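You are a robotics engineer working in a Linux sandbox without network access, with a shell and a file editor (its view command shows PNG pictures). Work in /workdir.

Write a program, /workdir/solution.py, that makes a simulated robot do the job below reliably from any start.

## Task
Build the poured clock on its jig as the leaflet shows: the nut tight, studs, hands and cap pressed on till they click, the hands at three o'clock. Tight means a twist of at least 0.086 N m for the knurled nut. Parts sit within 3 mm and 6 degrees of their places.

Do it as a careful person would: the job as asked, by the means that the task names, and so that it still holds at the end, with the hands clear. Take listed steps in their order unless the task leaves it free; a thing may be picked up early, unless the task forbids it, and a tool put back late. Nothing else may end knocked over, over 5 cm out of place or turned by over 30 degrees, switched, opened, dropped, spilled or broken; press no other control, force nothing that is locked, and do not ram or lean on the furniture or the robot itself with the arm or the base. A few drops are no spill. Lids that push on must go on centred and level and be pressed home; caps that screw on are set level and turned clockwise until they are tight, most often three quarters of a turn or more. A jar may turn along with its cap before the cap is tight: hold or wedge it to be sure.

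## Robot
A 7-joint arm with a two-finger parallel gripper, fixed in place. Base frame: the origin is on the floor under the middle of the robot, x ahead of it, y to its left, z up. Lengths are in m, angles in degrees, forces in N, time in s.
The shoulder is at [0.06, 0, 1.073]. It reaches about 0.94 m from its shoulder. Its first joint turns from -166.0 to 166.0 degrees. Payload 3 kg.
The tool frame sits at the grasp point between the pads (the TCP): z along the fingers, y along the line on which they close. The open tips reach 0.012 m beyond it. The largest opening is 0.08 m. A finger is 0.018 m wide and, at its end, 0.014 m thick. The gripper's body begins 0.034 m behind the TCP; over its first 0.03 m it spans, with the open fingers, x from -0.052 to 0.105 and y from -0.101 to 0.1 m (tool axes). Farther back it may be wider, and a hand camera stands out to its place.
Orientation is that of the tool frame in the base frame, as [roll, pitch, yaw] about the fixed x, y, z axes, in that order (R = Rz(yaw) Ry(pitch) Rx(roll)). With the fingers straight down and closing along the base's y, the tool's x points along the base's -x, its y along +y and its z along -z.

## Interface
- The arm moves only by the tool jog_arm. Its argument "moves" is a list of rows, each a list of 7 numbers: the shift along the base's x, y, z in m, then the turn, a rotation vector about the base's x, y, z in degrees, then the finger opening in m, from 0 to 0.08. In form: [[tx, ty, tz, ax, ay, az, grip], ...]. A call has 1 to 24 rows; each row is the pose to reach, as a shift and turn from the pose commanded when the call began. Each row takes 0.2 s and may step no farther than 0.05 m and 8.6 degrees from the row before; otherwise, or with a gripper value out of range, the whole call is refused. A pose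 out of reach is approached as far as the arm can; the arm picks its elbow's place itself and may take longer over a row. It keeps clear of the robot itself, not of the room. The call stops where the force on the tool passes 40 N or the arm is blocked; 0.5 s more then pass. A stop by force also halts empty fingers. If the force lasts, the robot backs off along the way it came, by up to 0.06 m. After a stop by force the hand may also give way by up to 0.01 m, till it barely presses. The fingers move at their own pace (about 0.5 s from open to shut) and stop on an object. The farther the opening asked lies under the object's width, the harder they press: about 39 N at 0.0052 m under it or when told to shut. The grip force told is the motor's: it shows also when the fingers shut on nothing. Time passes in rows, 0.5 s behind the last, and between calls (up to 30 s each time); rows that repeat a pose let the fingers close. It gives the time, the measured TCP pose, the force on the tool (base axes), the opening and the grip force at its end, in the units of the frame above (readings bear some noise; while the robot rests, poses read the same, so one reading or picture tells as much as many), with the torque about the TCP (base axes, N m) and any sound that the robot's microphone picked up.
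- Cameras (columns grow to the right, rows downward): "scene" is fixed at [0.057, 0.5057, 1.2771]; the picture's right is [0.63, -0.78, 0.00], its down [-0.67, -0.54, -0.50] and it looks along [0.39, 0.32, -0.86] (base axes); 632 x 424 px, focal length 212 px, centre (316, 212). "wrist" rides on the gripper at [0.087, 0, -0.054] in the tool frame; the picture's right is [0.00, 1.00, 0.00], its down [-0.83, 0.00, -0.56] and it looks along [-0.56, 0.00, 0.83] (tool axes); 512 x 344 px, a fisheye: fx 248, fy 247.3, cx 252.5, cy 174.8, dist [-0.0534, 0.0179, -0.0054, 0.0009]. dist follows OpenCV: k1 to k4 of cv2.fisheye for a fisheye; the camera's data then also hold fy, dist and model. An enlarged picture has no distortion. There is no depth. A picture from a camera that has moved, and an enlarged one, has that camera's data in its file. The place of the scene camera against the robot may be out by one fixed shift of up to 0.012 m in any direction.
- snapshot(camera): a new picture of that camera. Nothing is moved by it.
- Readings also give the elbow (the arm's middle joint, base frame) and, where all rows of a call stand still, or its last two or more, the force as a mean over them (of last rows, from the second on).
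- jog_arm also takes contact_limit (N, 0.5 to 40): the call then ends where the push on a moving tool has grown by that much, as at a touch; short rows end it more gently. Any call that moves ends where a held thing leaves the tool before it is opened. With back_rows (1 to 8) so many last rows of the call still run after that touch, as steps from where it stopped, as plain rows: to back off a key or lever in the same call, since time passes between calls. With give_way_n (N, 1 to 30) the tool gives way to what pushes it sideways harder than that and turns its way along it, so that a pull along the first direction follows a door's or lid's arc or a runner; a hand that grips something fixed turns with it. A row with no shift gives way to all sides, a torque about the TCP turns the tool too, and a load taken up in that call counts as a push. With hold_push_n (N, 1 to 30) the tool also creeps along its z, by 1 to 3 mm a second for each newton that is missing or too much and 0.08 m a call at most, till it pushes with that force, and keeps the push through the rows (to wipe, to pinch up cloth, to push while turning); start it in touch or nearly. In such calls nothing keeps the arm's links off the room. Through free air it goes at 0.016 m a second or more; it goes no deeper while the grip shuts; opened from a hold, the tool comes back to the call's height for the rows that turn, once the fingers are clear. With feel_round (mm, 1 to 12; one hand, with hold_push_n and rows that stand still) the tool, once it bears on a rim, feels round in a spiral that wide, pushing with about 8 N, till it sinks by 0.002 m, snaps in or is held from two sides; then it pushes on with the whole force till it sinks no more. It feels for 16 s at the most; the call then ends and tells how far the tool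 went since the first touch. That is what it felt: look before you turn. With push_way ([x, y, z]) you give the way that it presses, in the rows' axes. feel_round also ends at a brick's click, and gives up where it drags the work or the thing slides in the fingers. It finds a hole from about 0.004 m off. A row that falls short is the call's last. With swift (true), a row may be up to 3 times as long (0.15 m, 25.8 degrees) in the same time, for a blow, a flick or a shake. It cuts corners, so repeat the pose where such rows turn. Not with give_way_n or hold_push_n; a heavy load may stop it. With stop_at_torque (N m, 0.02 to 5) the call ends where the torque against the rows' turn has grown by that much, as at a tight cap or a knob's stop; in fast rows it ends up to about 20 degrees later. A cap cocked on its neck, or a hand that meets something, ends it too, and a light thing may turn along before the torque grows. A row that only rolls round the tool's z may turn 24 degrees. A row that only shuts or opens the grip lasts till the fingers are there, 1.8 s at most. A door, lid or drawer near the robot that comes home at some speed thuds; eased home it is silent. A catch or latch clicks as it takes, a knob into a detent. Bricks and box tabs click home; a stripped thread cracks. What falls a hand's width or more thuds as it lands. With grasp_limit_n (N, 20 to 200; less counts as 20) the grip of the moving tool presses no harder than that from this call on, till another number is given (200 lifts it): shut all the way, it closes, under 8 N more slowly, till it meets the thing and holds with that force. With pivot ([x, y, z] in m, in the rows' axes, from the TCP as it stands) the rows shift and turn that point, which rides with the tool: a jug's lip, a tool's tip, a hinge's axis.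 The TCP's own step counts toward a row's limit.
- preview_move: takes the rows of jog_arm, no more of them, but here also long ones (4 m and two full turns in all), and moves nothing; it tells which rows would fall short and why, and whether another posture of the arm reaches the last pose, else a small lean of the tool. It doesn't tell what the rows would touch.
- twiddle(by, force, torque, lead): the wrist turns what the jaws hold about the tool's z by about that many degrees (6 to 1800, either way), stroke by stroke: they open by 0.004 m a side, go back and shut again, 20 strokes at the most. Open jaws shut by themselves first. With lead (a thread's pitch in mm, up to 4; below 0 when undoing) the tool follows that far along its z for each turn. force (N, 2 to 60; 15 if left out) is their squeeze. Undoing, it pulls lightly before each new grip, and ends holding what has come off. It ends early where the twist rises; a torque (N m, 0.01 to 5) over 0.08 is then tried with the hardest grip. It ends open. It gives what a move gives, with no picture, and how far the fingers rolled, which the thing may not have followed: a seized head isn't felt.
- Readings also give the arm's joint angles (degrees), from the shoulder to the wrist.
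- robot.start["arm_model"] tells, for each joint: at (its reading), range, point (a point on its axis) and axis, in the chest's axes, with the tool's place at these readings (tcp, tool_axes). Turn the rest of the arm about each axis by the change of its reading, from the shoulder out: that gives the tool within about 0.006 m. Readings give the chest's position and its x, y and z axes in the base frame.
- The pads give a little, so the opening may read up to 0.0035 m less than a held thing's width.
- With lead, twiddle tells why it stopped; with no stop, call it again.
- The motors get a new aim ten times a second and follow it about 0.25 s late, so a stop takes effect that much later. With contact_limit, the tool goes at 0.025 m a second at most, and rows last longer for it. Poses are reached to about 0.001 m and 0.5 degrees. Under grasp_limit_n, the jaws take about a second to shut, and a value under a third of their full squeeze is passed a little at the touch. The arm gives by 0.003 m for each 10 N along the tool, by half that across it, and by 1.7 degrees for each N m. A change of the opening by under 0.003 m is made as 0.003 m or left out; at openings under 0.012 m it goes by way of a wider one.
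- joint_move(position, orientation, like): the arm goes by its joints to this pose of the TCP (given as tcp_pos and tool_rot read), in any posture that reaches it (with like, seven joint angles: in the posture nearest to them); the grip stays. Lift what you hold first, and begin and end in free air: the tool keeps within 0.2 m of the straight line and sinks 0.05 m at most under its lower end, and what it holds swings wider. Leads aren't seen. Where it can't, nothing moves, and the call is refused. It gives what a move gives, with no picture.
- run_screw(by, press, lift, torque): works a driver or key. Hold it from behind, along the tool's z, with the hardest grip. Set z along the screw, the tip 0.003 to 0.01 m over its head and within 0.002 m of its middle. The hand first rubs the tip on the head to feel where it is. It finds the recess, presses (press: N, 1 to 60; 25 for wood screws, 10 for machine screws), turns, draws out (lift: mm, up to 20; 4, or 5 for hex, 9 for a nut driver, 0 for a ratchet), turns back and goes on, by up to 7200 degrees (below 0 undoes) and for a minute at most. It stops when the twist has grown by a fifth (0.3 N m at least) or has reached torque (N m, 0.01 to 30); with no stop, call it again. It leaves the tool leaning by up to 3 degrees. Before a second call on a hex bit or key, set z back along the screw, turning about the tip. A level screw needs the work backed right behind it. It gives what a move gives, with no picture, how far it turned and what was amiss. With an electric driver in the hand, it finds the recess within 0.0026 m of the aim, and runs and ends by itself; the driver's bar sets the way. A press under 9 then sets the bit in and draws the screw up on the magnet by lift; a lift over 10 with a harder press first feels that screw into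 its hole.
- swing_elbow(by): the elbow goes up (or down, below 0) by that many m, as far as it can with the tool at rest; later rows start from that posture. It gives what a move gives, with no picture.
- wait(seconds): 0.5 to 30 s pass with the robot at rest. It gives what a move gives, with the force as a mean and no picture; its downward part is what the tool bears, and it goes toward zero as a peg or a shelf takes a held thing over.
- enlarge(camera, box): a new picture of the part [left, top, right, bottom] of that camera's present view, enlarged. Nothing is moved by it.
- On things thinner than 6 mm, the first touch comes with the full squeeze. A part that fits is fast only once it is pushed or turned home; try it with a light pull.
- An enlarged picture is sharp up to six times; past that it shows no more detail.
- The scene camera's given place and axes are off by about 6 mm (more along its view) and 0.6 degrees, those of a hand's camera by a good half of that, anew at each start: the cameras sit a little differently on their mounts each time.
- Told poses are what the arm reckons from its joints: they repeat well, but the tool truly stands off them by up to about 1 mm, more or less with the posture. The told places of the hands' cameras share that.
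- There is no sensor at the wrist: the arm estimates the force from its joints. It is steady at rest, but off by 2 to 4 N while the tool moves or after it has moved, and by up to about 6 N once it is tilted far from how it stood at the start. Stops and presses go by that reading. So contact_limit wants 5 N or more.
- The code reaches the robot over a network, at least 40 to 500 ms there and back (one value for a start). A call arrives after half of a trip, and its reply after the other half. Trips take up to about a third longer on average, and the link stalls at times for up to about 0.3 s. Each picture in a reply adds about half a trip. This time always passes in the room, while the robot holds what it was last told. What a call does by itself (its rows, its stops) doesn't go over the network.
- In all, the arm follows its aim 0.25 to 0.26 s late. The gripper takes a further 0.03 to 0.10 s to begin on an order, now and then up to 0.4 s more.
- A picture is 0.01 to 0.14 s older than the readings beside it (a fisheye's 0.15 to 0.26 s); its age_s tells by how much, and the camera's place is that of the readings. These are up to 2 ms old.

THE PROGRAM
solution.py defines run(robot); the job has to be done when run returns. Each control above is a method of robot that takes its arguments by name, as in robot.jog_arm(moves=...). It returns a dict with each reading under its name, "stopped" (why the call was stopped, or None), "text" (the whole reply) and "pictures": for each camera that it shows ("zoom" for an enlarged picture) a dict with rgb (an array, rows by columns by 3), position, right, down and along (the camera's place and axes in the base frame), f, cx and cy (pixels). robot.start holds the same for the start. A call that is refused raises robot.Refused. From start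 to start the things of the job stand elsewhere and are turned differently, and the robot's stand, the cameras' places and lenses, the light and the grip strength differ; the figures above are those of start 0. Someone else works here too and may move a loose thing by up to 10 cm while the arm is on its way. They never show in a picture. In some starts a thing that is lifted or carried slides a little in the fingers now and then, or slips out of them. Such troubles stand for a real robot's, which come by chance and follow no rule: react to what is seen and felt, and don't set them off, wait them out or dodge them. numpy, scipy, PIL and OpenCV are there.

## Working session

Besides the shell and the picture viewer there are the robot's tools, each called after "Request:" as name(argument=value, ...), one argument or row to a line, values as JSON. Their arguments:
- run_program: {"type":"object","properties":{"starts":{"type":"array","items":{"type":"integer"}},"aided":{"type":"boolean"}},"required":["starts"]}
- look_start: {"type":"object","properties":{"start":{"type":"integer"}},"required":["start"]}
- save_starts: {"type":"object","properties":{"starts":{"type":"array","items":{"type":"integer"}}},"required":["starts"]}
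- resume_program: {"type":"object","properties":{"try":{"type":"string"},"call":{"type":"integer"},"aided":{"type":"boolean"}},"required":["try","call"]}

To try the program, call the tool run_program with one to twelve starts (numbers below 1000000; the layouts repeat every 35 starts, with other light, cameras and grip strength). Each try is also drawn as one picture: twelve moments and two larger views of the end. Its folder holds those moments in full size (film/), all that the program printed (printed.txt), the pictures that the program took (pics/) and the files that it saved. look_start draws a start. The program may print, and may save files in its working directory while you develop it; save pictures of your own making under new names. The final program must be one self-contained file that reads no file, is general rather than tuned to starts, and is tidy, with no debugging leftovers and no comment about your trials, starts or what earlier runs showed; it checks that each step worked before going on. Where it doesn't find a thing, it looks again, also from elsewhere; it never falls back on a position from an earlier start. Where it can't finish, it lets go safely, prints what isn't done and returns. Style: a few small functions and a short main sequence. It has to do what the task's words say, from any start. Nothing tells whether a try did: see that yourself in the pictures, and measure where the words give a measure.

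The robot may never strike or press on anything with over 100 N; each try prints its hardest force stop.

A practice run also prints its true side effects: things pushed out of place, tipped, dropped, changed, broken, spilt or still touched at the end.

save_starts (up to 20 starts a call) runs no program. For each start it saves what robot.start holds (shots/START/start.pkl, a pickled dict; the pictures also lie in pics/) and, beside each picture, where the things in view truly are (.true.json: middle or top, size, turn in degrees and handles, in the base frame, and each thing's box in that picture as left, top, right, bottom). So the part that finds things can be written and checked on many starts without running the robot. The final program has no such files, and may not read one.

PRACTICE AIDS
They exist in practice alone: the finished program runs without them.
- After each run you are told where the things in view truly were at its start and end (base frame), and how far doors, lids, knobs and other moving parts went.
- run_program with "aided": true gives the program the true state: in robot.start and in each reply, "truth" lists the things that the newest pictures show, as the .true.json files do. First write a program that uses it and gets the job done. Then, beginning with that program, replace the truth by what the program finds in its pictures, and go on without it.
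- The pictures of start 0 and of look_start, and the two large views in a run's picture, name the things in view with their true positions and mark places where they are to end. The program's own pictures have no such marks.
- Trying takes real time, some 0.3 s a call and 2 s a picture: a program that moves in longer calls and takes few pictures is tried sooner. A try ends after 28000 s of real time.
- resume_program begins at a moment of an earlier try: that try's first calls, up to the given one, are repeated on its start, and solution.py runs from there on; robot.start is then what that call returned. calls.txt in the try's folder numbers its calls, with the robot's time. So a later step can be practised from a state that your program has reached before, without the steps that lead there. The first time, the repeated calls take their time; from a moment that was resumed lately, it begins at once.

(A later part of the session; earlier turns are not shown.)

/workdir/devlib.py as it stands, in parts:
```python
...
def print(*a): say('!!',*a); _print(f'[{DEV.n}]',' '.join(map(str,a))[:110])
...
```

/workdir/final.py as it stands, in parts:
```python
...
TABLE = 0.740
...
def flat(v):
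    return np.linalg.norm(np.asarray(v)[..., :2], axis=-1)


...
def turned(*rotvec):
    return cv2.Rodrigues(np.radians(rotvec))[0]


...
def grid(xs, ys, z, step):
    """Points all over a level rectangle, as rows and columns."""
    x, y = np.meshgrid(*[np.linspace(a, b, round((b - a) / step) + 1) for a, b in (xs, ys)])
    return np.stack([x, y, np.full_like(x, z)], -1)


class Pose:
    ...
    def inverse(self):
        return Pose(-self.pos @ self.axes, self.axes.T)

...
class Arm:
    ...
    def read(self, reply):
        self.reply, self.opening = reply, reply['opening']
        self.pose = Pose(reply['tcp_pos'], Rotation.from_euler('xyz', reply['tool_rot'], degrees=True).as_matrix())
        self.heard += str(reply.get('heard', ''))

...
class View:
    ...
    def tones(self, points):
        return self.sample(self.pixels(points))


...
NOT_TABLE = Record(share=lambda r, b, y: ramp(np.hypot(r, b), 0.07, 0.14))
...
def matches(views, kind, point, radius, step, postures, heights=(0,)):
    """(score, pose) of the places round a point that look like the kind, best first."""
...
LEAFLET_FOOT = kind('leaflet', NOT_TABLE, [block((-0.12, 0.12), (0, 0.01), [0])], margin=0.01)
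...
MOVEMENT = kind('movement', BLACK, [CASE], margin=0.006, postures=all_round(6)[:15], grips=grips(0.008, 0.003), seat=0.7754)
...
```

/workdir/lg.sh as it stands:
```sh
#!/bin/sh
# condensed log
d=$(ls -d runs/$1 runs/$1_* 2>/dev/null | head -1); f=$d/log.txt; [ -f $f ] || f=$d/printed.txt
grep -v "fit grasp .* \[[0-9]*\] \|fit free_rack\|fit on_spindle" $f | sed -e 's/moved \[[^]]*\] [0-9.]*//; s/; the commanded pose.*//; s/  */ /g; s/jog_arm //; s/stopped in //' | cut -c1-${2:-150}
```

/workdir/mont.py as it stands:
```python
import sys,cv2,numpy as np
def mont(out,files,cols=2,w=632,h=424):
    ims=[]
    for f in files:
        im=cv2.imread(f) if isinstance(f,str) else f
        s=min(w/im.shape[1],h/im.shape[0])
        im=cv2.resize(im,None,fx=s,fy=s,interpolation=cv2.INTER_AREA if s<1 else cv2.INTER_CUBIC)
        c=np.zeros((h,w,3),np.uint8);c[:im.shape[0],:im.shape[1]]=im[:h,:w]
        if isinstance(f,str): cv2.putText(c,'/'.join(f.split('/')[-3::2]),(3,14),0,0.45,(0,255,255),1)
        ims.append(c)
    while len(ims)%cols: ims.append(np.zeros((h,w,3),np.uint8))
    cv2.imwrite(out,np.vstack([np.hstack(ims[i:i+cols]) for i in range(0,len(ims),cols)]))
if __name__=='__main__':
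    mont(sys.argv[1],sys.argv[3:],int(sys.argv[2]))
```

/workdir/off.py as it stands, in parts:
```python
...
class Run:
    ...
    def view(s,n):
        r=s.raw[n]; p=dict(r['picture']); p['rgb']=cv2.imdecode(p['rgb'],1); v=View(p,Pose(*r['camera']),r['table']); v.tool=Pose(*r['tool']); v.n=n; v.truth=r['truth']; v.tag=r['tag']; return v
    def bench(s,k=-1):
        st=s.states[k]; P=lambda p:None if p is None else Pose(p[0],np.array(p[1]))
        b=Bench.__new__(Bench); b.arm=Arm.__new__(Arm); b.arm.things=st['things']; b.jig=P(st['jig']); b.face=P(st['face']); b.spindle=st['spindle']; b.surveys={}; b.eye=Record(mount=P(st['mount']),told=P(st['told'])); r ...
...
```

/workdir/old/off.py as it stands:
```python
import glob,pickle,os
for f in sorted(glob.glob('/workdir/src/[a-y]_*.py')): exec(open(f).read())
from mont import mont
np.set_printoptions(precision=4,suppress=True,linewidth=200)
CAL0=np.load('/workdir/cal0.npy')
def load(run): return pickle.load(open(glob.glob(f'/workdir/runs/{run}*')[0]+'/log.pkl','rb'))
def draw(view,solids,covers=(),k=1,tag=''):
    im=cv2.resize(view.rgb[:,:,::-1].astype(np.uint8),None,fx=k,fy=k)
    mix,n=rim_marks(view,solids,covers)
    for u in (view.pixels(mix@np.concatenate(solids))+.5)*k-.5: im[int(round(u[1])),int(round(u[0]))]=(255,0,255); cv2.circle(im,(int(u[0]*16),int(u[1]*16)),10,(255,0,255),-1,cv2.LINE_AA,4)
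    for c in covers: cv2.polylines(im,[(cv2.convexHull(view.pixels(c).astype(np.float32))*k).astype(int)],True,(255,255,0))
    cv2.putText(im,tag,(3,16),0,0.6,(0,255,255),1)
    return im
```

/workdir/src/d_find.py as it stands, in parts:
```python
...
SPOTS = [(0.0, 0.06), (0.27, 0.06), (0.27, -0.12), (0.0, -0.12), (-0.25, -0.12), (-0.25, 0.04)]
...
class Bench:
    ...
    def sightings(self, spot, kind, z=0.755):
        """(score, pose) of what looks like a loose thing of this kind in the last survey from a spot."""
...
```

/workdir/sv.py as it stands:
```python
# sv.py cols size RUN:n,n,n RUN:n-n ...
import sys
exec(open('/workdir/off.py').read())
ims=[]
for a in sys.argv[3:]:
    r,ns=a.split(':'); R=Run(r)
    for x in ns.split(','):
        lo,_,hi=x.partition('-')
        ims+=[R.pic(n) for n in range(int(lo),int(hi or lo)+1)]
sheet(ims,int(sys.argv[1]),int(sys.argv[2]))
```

View /workdir/pics/m.png

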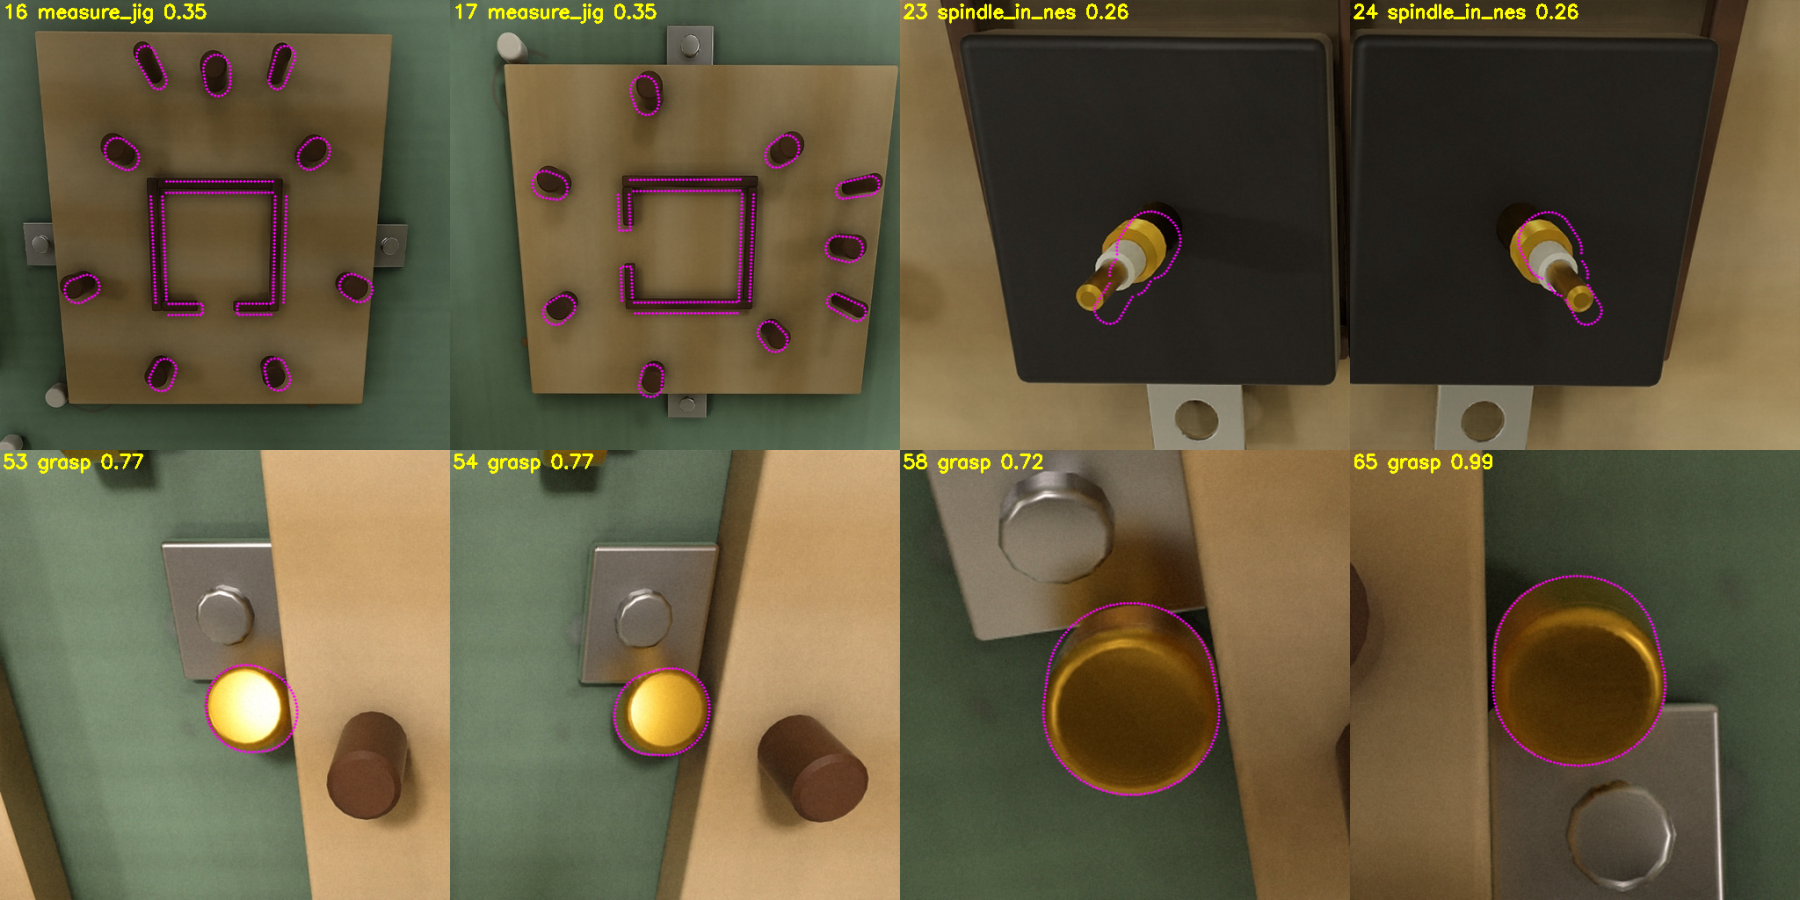

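```bash
cd /workdir; grep -h 'held \[' runs/038_start23/log.txt | sed 's/held.*\] \[/ [/' ; echo; for r in runs/03[78]_*; do echo -n "${r#runs/} "; grep -h 'held \[' $r/log.txt | sed 's/.*\] \[//; s/\]//' | awk -F', ' '{printf "%d ", $3}'; echo; done; grep -h 'measure_jig' runs/03[1278]_*/log.txt | sed 's/.* q \([0-9.]*\) moved/\1/' | sort | head -8;  ./lg.sh 038_start27 150 | awk -F'[][ ]' '$2>=35 && $2<=75' | uniq
```

```text
[48 68]    [-63, -38, 139, 119, 41, 38, -101]
[81 117]    [-57, -45, 124, 131, 64, 40, -26]
[104 156]    [-63, -43, 124, 134, 64, 39, -34]
[131 197]    [-47, -26, 143, 145, 51, 20, -70]
[169 273]    [-68, -30, 144, 121, 29, 37, -19]

037_start35 12 11 7 4 -1 23 19 18 16 21 22 25 20 23 17 26 22 22 45 44 
037_start36 18 5 
037_start38 -1 -10 -14 -13 -13 32 26 5 4 7 6 8 2 4 -3 5 1 -2 15 12 -5 -12 
037_start39 41 41 40 26 26 25 24 
037_start41 29 -1 -3 -3 4 18 14 6 3 4 6 7 2 2 -4 5 3 -1 -1 13 7 -12 -13 
037_start44 38 6 12 7 3 3 -1 2 2 1 -4 -4 12 7 3 2 
037_start48 23 8 10 12 23 8 8 19 18 14 15 16 14 16 8 15 11 8 22 14 -5 -7 
037_start52 26 6 6 9 6 32 29 11 11 14 15 13 14 16 12 14 36 20 14 14 14 24 24 7 9 
037_start75 2 -2 -1 3 14 11 16 14 14 13 14 9 9 33 20 18 17 30 28 9 11 
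037_start82 4 0 2 7 8 6 18 15 16 14 16 10 12 35 25 22 20 32 28 10 11 
037_start85 28 26 9 12 14 16 14 20 19 18 19 41 29 29 30 40 36 12 14 
037_start86 4 -2 7 -4 -2 4 -4 -4 -2 -2 -7 -4 19 10 2 1 14 14 7 -13 -11 
038_start20 10 -5 -4 2 12 10 18 17 16 16 19 13 12 5 15 11 10 24 24 8 11 
038_start21 10 10 58 59 59 70 28 27 6 6 6 6 8 2 2 27 18 16 41 22 41 
038_start22 -6 -48 -46 -43 
038_start23 139 124 124 143 144 
038_start24 48 22 21 27 20 20 12 13 11 12 12 8 8 34 27 35 38 50 45 61 64 
038_start25 3 3 4 5 0 -4 -3 -3 7 4 3 30 20 48 50 48 51 65 50 48 52 60 65 60 64 
038_start26 43 14 20 11 10 16 15 16 18 20 15 15 32 26 24 23 
038_start27 46 33 69 
038_start28 8 4 0 8 14 14 14 14 12 13 13 16 12 12 8 18 14 15 30 27 9 12 
038_start29 12 -10 -13 -14 -6 -3 1 14 14 16 17 15 13 14 34 21 20 40 10 35 42 41 24 23 
038_start30 12 12 16 9 10 13 16 18 16 18 15 15 38 25 28 43 37 48 57 59 65 71 68 74 
038_start31 34 33 7 12 16 2 3 16 13 12 12 12 8 12 36 11 34 55 53 53 59 65 57 62 
0.35 [-4.3 -5.3 -0. ] 0.4 
0.90 [ 6.7 -2.8 -0.4] 0.0 
0.92 [ 0.9  1.2 -0.9] 0.2 
0.94 [ 1.   0.1 -0.9] 0.1 
0.94 [ 1.3  0.2 -0.9] 0.2 
0.94 [ 2.4  1.8 -0.9] 0.0 
0.94 [ 5.4 -0.1 -0.3] 0.0 
0.95 [ 0.8  1.4 -0.6] 0.2 
[35 50] fit measure_jig nest [16, 17] [0.5843 0.3505 0.7626] yaw -90.0 tilt 0.0 q 0.90 
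[35 50] == seat_movement real 65 cpu 5
[75 99] fit examine movement 0 [36, 37] [0.3812 0.5342 0.7573] yaw 10.9 tilt 0.0 q 0.88 | true [ 1.8 -10.2 11.7] yaw -169.0 tilt 0 z [0.74, 0.798]
[75 99] grip at [-0.184 -0.203 0.757] yaw 41 lean 0 shift 0 tips 3.0 w 0.008 clear [ 7. 20. 47. 54. 103.] over -162
```

```bash
cd /workdir; grep -h leaflet runs/038_*/log.txt | cut -c1-100 | head -12; python3 sv.py 3 600 038_start21:2,3 038_start24:3 038_start26:3 038_start27:2,7
```

```text
[15 21]   leaflet [[-0.5093  0.1513  0.74  ]
[15 18]   leaflet [[-0.4751  0.2286  0.74  ]
[15 20]   leaflet [[-0.5247  0.1844  0.74  ]
[15 16]   leaflet [[-0.5053  0.1813  0.74  ]
[15 17]   leaflet [[-0.4255  0.2049  0.74  ]
[15 22]   leaflet [[-0.5238  0.2219  0.74  ]
[15 16]   leaflet [[-0.3976  0.2018  0.74  ]
[15 18]   leaflet [[-0.517  0.195  0.74 ]
[15 17]   leaflet [[-0.4103  0.1542  0.74  ]
[15 18]   leaflet [[-0.4049  0.2058  0.74  ]
[15 16]   leaflet [[-0.4721  0.1709  0.74  ]
[15 21]   leaflet [[-0.4091  0.1898  0.74  ]
```

View /workdir/pics/m.png

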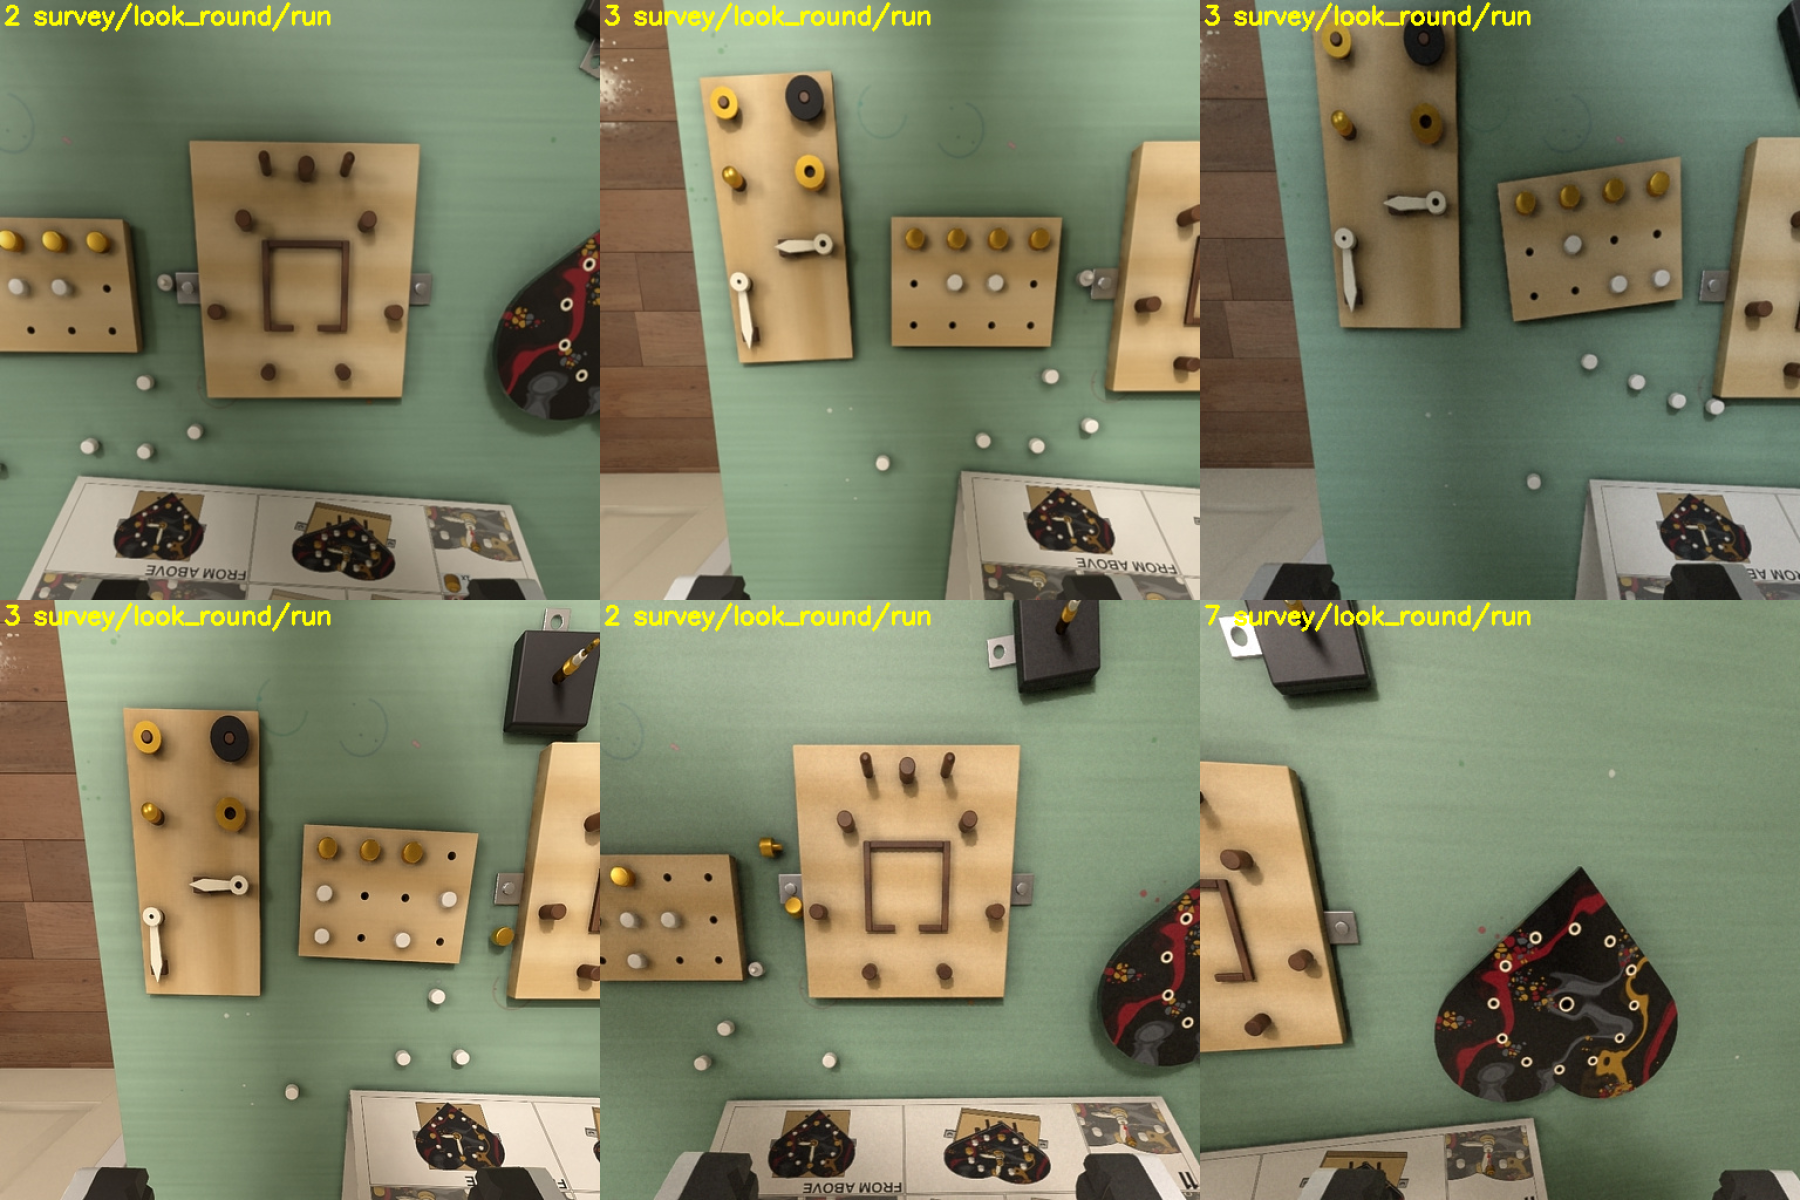

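```bash
cd /workdir; cat > w7.py <<'E'
exec(open('/workdir/off.py').read())
for name in sorted(glob.glob('runs/03[278]_*')):
    R=Run(name[5:]); b=R.bench(1); b.fitted=[]
    ns=[n for n,r in R.raw.items() if r['tag'].startswith('survey/look_round')][:6]
    for s,n in zip(SPOTS,ns): b.surveys[s]=R.view(n)
    postures = [turned(0, 0, b.jig.yaw + yaw) for yaw in range(-14, 15)]
    sc,foot = matches([b.surveys[SPOTS[0]]], LEAFLET_FOOT, b.jig @ [0.03, 0.19, TABLE], 0.055, 0.002, postures)[0]
    ends=[]
    for side in (-1,1):
        strip=grid((0,0.4),(0.006,0.014),0.014,0.004)*[side,1,1]
        sh=np.max([NOT_TABLE.share(*v.tones(foot@strip)).mean(0) for v in b.surveys.values()],axis=0)
        ends.append(strip[0,np.argmax(sh<0.5),0])
    e=[b.jig.inverse()@foot@[x,0,0] for x in ends]
    mv=[x for n in ns for x in R.raw[n]['truth'] if 'movement' in x['name']]
    best=[]
    if mv:
        t=np.array(mv[0]['centre'])
        S=sorted([(round(float(s),2),flat(p.pos-t)<0.03) for sp in SPOTS for s,p in b.sightings(sp,MOVEMENT)],reverse=True)
        best=[(s,int(k)) for s,k in S[:3]],np.round(b.jig.inverse()@t,2)[:2]
    print(name[5:],round(float(sc),2),'w',round(ends[1]-ends[0],3),np.round(e[0][:2],3),np.round(e[1][:2],3),*best)
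E
python3 w7.py; ./lg.sh 038_start28 220 | awk -F'[][ ]' '$2>=215 && $2<=275' | uniq | cut -c1-220;  ./lg.sh 038_start25 200 | awk -F'[][ ]' '$2>=150 && $2<=190' | uniq
```

```text
032_start0 0.46 w 0.432 [-0.201  0.181] [0.23  0.159] [(0.9, 1), (0.45, 0), (0.42, 0)] [ 0.03 -0.19]
032_start1 0.46 w 0.444 [-0.159  0.171] [0.285 0.187] [(0.88, 1), (0.87, 1), (0.46, 0)] [ 0.17 -0.15]
032_start10 0.45 w 0.448 [-0.223  0.196] [0.225 0.188] [(0.84, 1), (0.43, 0), (0.42, 0)] [ 0.05 -0.17]
032_start11 0.48 w 0.472 [-0.19   0.201] [0.28 0.16] [(0.89, 1), (0.44, 0), (0.42, 0)] [-0.05 -0.17]
032_start13 0.48 w 0.456 [-0.136  0.185] [0.319 0.145] [(0.9, 1), (0.44, 0), (0.42, 0)] [-0.02 -0.17]
032_start14 0.45 w 0.432 [-0.179  0.152] [0.251 0.19 ] [(0.9, 1), (0.47, 0), (0.43, 0)] [-0.04 -0.17]
032_start17 0.44 w 0.432 [-0.206  0.176] [0.226 0.183] [(0.91, 1), (0.44, 0), (0.43, 0)] [ 0.02 -0.17]
032_start2 0.45 w 0.452 [-0.321  0.201] [0.131 0.185] [(0.9, 1), (0.45, 0), (0.43, 0)] [ 0.   -0.17]
032_start4 0.46 w 0.456 [-0.18   0.204] [0.275 0.196] [(0.86, 1), (0.45, 0), (0.43, 0)] [-0.07 -0.15]
032_start6 0.44 w 0.432 [-0.133  0.183] [0.299 0.168] [(0.86, 1), (0.84, 1), (0.44, 0)] [-0.11 -0.16]
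032_start7 0.44 w 0.436 [-0.149  0.188] [0.287 0.165] [(0.85, 1), (0.44, 0), (0.43, 0)] [-0.04 -0.17]
032_start8 0.46 w 0.432 [-0.161  0.191] [0.271 0.176] [(0.84, 1), (0.43, 0), (0.4, 0)] [-0.   -0.17]
[217 496] # twiddle [0.3066, 0.6614, 0.7987] F [1.1, 0.1, -0.2] w 0.034 {'fingers rolled': 720.0, 'strokes': 5}
[221 516] # twiddle [0.307, 0.6609, 0.8014] F [1.5, 0.9, -1.6] w 0.0338 the twist at the wrist rose to the torque asked for {'fingers rolled': 50.0, 'strokes': 2}
[225 535] # twiddle [0.3076, 0.6611, 0.8012] F [-0.3, -0.2, -0.1] w 0.0338 the twist at the wrist rose to the torque asked for {'fingers rolled': 60.0, 'strokes': 2}
[229 556] # twiddle [0.307, 0.6601, 0.8015] F [0.7, -0.2, 0.5] w 0.0327 {'fingers rolled': 90.0, 'strokes': 2}
[233 569] # twiddle [0.3084, 0.6619, 0.8014] F [0.5, 0.6, -1.2] w 0.0321 {'fingers rolled': 90.0, 'strokes': 2}
[237 590] # twiddle [0.308, 0.6597, 0.8011] F [-0.7, 1.6, 0.0] w 0.0327 {'fingers rolled': 90.0, 'strokes': 2}
[241 604] # twiddle [0.3074, 0.6617, 0.8009] F [1.3, 1.0, -0.4] w 0.0319 {'fingers rolled': 90.0, 'strokes': 2}
[245 618] # twiddle [0.3071, 0.6613, 0.8016] F [0.4, 0.7, 0.7] w 0.0321 {'fingers rolled': 90.0, 'strokes': 2}
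[247 623] !! tighten_nut: it does not get tight
[249 626] == tighten_nut real 952 cpu 25
[253 642] # twiddle [0.3077, 0.6613, 0.8014] F [0.5, 0.8, -0.5] w 0.0319 the twist at the wrist rose to the torque asked for {'fingers rolled': 2.0, 'strokes': 2}
[257 656] # twiddle [0.3078, 0.6608, 0.8014] F [1.6, 1.8, 0.7] w 0.0319 the twist at the wrist rose to the torque asked for {'fingers rolled': 2.0, 'strokes': 2}
[261 671] # twiddle [0.3074, 0.6617, 0.8018] F [1.6, 2.2, -0.8] w 0.0319 the twist at the wrist rose to the torque asked for {'fingers rolled': 2.0, 'strokes': 2}
[268 680] fit find_nut nut [65, 66] [0.3074 0.6614 0.7911] yaw 0.0 tilt 0.1 q 0.87 | true [ 0.6 -0.4 -1.1] yaw 147.0 tilt 0 z [0.786, 0.794]
[268 680] == measure_face real 1023 cpu 25
[272 685] fit ring_pose face [67, 68] [0.3071 0.6614 0.7851] yaw -46.2 tilt 0.1 q 1.00 | true [-4.1 -4.4 -4.1] yaw -46.0 tilt 0 z [0.777, 0.785]
[272 685] == set_stud 12 real 1030 cpu 25
[150 298] fit grasp gold stud(90) [50, 51, 56] [0.5804 0.1779 0.7477] yaw 89.7 tilt 0.3 q 0.97 | true [-0.4 3.1 -0.7] yaw -180.0 tilt 90 z [0.739, 0.756]
[155 316] fit take_aim gold stud(90) [57] [0.41 0.3007 0.7618] yaw -15.3 tilt 0.2 q 0.87 | true [ 3. -0.7 0.2] yaw 75.0 tilt 90 z [0.753, 0.771]
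[155 316] held [ 1.8365 -0.2349 7.0775] w 0.014 22.4 aim-pose [ 0.1629 -0.2127 0.0908] [40, 24, 0, 143, 0, 14, 56]
[157 320] lowered: tool-goal [ 0.0154 -0.2596 -0.1829] F [-0.1, -1.7, 1.5]
[163 328] fit examine gold stud 90 [58, 59] [0.4105 0.3006 0.7467] yaw -17.3 tilt 0.0 q 0.95 | true [ 2.5 -1.6 0.3] yaw 75.0 tilt 90 z [0.739, 0.756]
[163 328] fit examine cap 90 [58, 59] [0.4096 0.3004 0.7507] yaw -11.8 tilt 0.0 q 0.59 
[163 328] grip at [-0. -0.175 0.747] yaw 163 lean 47 shift 0 tips -0.9 w 0.015 clear [ 39. 48. 71. 78. 136.] over -344
[166 338] fit grasp gold stud(90) [58, 59, 60] [0.4113 0.3005 0.7458] yaw -15.6 tilt 0.2 q 0.77 | true [ 1.7 -1.5 1.2] yaw 75.0 tilt 90 z [0.739, 0.756]
[167 342] # [0.4021, 0.3033, 0.7556] F [-1.0, 0.6, 3.3] w 0.023 row 14: touch
[167 342] !! clear_studs: the fingers met something
[169 346] == clear_studs real 411 cpu 19
[174 356] == put_washer rubber washer real 423 cpu 20
[180 365] fit examine rubber washer 0 [64, 65] [ 0.4658 -0.02 0.7576] yaw -0.0 tilt 0.0 q 1.00 | true [-0.8 0. 0.4] yaw 90.0 tilt 0 z [0.757, 0.76]
[180 365] grip at [ 0.32 -0.118 0.758] yaw -30 lean 0 shift 0 tips -3.0 w 0.028 clear [181. 167. 111. 178. 123.] over -372
[182 370] fit grasp rubber washer [64, 65, 66] [ 0.4658 -0.02 0.7576] yaw 0.1 tilt 0.2 q 1.00 | true [-0.8 0. 0.4] yaw 90.0 tilt 0 z [0.757, 0.76]
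[188 385] fit take_aim rubber washer [67] [0.5859 0.2998 0.8328] yaw 44.8 tilt 1.2 q 0.93 | true [-0.9 0.2 0.2] yaw 134.0 tilt 1 z [0.831, 0.835]
[188 385] held [ 0.2046 -0.1528 8.6423] w 0.0266 9.5 aim-pose [-0.4168 -0.2177 0.1522] [34, 29, -4, 115, 3, 36, 13]
[190 391] lowered: tool-goal [ 0.6768 -0.0421 0.1632] F [-0.6, -1.4, 3.5]Traceback (most recent call last):
  File "/workdir/w7.py", line 7, in <module>
    sc,foot = matches([b.surveys[SPOTS[0]]], LEAFLET_FOOT, b.jig @ [0.03, 0.19, TABLE], 0.055, 0.002, postures)[0]
              ~~~~~~~~~~~~~~~~~~~~~~~~~~~~~~~~~~~~~~~~~~~~~~~~~~~~~~~~~~~~~~~~~~~~~~~~~~~~~~~~~~~~~~~~~~~~~~~~~^^^
IndexError: list index out of range
```

```bash
cd /workdir; sed -i "s/runs\/03\[278\]_\*')):/runs\/03[78]_*'))[1:]:/" w7.py; python3 w7.py
```

```text
037_start36 0.46 w 0.436 [-0.148  0.17 ] [0.288 0.185] [(0.89, 1), (0.85, 1), (0.45, 0)] [ 0.17 -0.15]
037_start38 0.45 w 0.464 [-0.223  0.194] [0.241 0.17 ] [(0.88, 1), (0.88, 1), (0.42, 0)] [ 0.13 -0.16]
037_start39 0.44 w 0.44 [-0.167  0.205] [0.273 0.197] [(0.87, 1), (0.44, 0), (0.43, 0)] [-0.07 -0.15]
037_start41 0.45 w 0.444 [-0.145  0.187] [0.299 0.164] [(0.88, 1), (0.85, 1), (0.44, 0)] [-0.11 -0.16]
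037_start44 0.45 w 0.432 [-0.218  0.191] [0.214 0.176] [(0.88, 1), (0.47, 0), (0.44, 0)] [-0.01 -0.17]
037_start48 0.49 w 0.44 [-0.121  0.178] [0.317 0.139] [(0.9, 1), (0.43, 0), (0.41, 0)] [-0.02 -0.17]
037_start52 0.45 w 0.456 [-0.223  0.174] [0.233 0.182] [(0.87, 1), (0.45, 0), (0.44, 0)] [ 0.02 -0.17]
037_start75 0.46 w 0.44 [-0.187  0.176] [0.253 0.176] [(0.86, 1), (0.44, 0), (0.44, 0)] [-0.   -0.16]
037_start82 0.47 w 0.436 [-0.208  0.17 ] [0.227 0.192] [(0.86, 1), (0.45, 0), (0.43, 0)] [-0.24 -0.14]
037_start85 0.44 w 0.432 [-0.19   0.181] [0.242 0.166] [(0.84, 1), (0.78, 1), (0.45, 0)] [ 0.14 -0.14]
037_start86 0.45 w 0.44 [-0.215  0.194] [0.225 0.202] [(0.84, 1), (0.44, 0), (0.42, 0)] [-0.28 -0.16]
038_start20 0.46 w 0.452 [-0.157  0.166] [0.295 0.182] [(0.87, 1), (0.86, 1), (0.44, 0)] [-0.1  -0.16]
038_start21 0.45 w 0.44 [-0.22   0.211] [0.218 0.173] [(0.83, 1), (0.44, 0), (0.43, 0)] [-0.23 -0.19]
038_start22 0.42 w 0.432 [-0.353  0.189] [0.079 0.166] [(0.91, 1), (0.43, 0), (0.43, 0)] [-0.31 -0.16]
038_start23 0.47 w 0.436 [-0.318  0.189] [0.118 0.196] [(0.88, 1), (0.44, 0), (0.43, 0)] [ 0.02 -0.17]
038_start24 0.47 w 0.44 [-0.246  0.193] [0.194 0.17 ] [(0.89, 1), (0.45, 0), (0.44, 0)] [ 0.04 -0.18]
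038_start25 0.44 w 0.46 [-0.213  0.2  ] [0.246 0.168] [(0.9, 1), (0.43, 0), (0.42, 0)] [-0.27 -0.14]
038_start26 0.45 w 0.46 [-0.234  0.197] [0.226 0.18 ] [(0.89, 1), (0.44, 0), (0.43, 0)] [ 0.09 -0.15]
038_start27 0.48 w 0.436 [-0.263  0.189] [0.173 0.189] [(0.89, 1), (0.7, 1), (0.45, 0)] [-0.1  -0.17]
038_start28 0.43 w 0.432 [-0.168  0.165] [0.264 0.18 ] [(0.86, 1), (0.45, 0), (0.43, 0)] [ 0.2  -0.17]
038_start29 0.47 w 0.432 [-0.217  0.2  ] [0.215 0.192] [(0.88, 1), (0.43, 0), (0.43, 0)] [ 0.09 -0.19]
038_start30 0.47 w 0.436 [-0.29   0.185] [0.146 0.208] [(0.89, 1), (0.89, 1), (0.44, 0)] [-0.12 -0.18]
038_start31 0.47 w 0.456 [-0.245  0.198] [0.211 0.198] [(0.91, 1), (0.5, 0), (0.43, 0)] [-0.02 -0.17]
```

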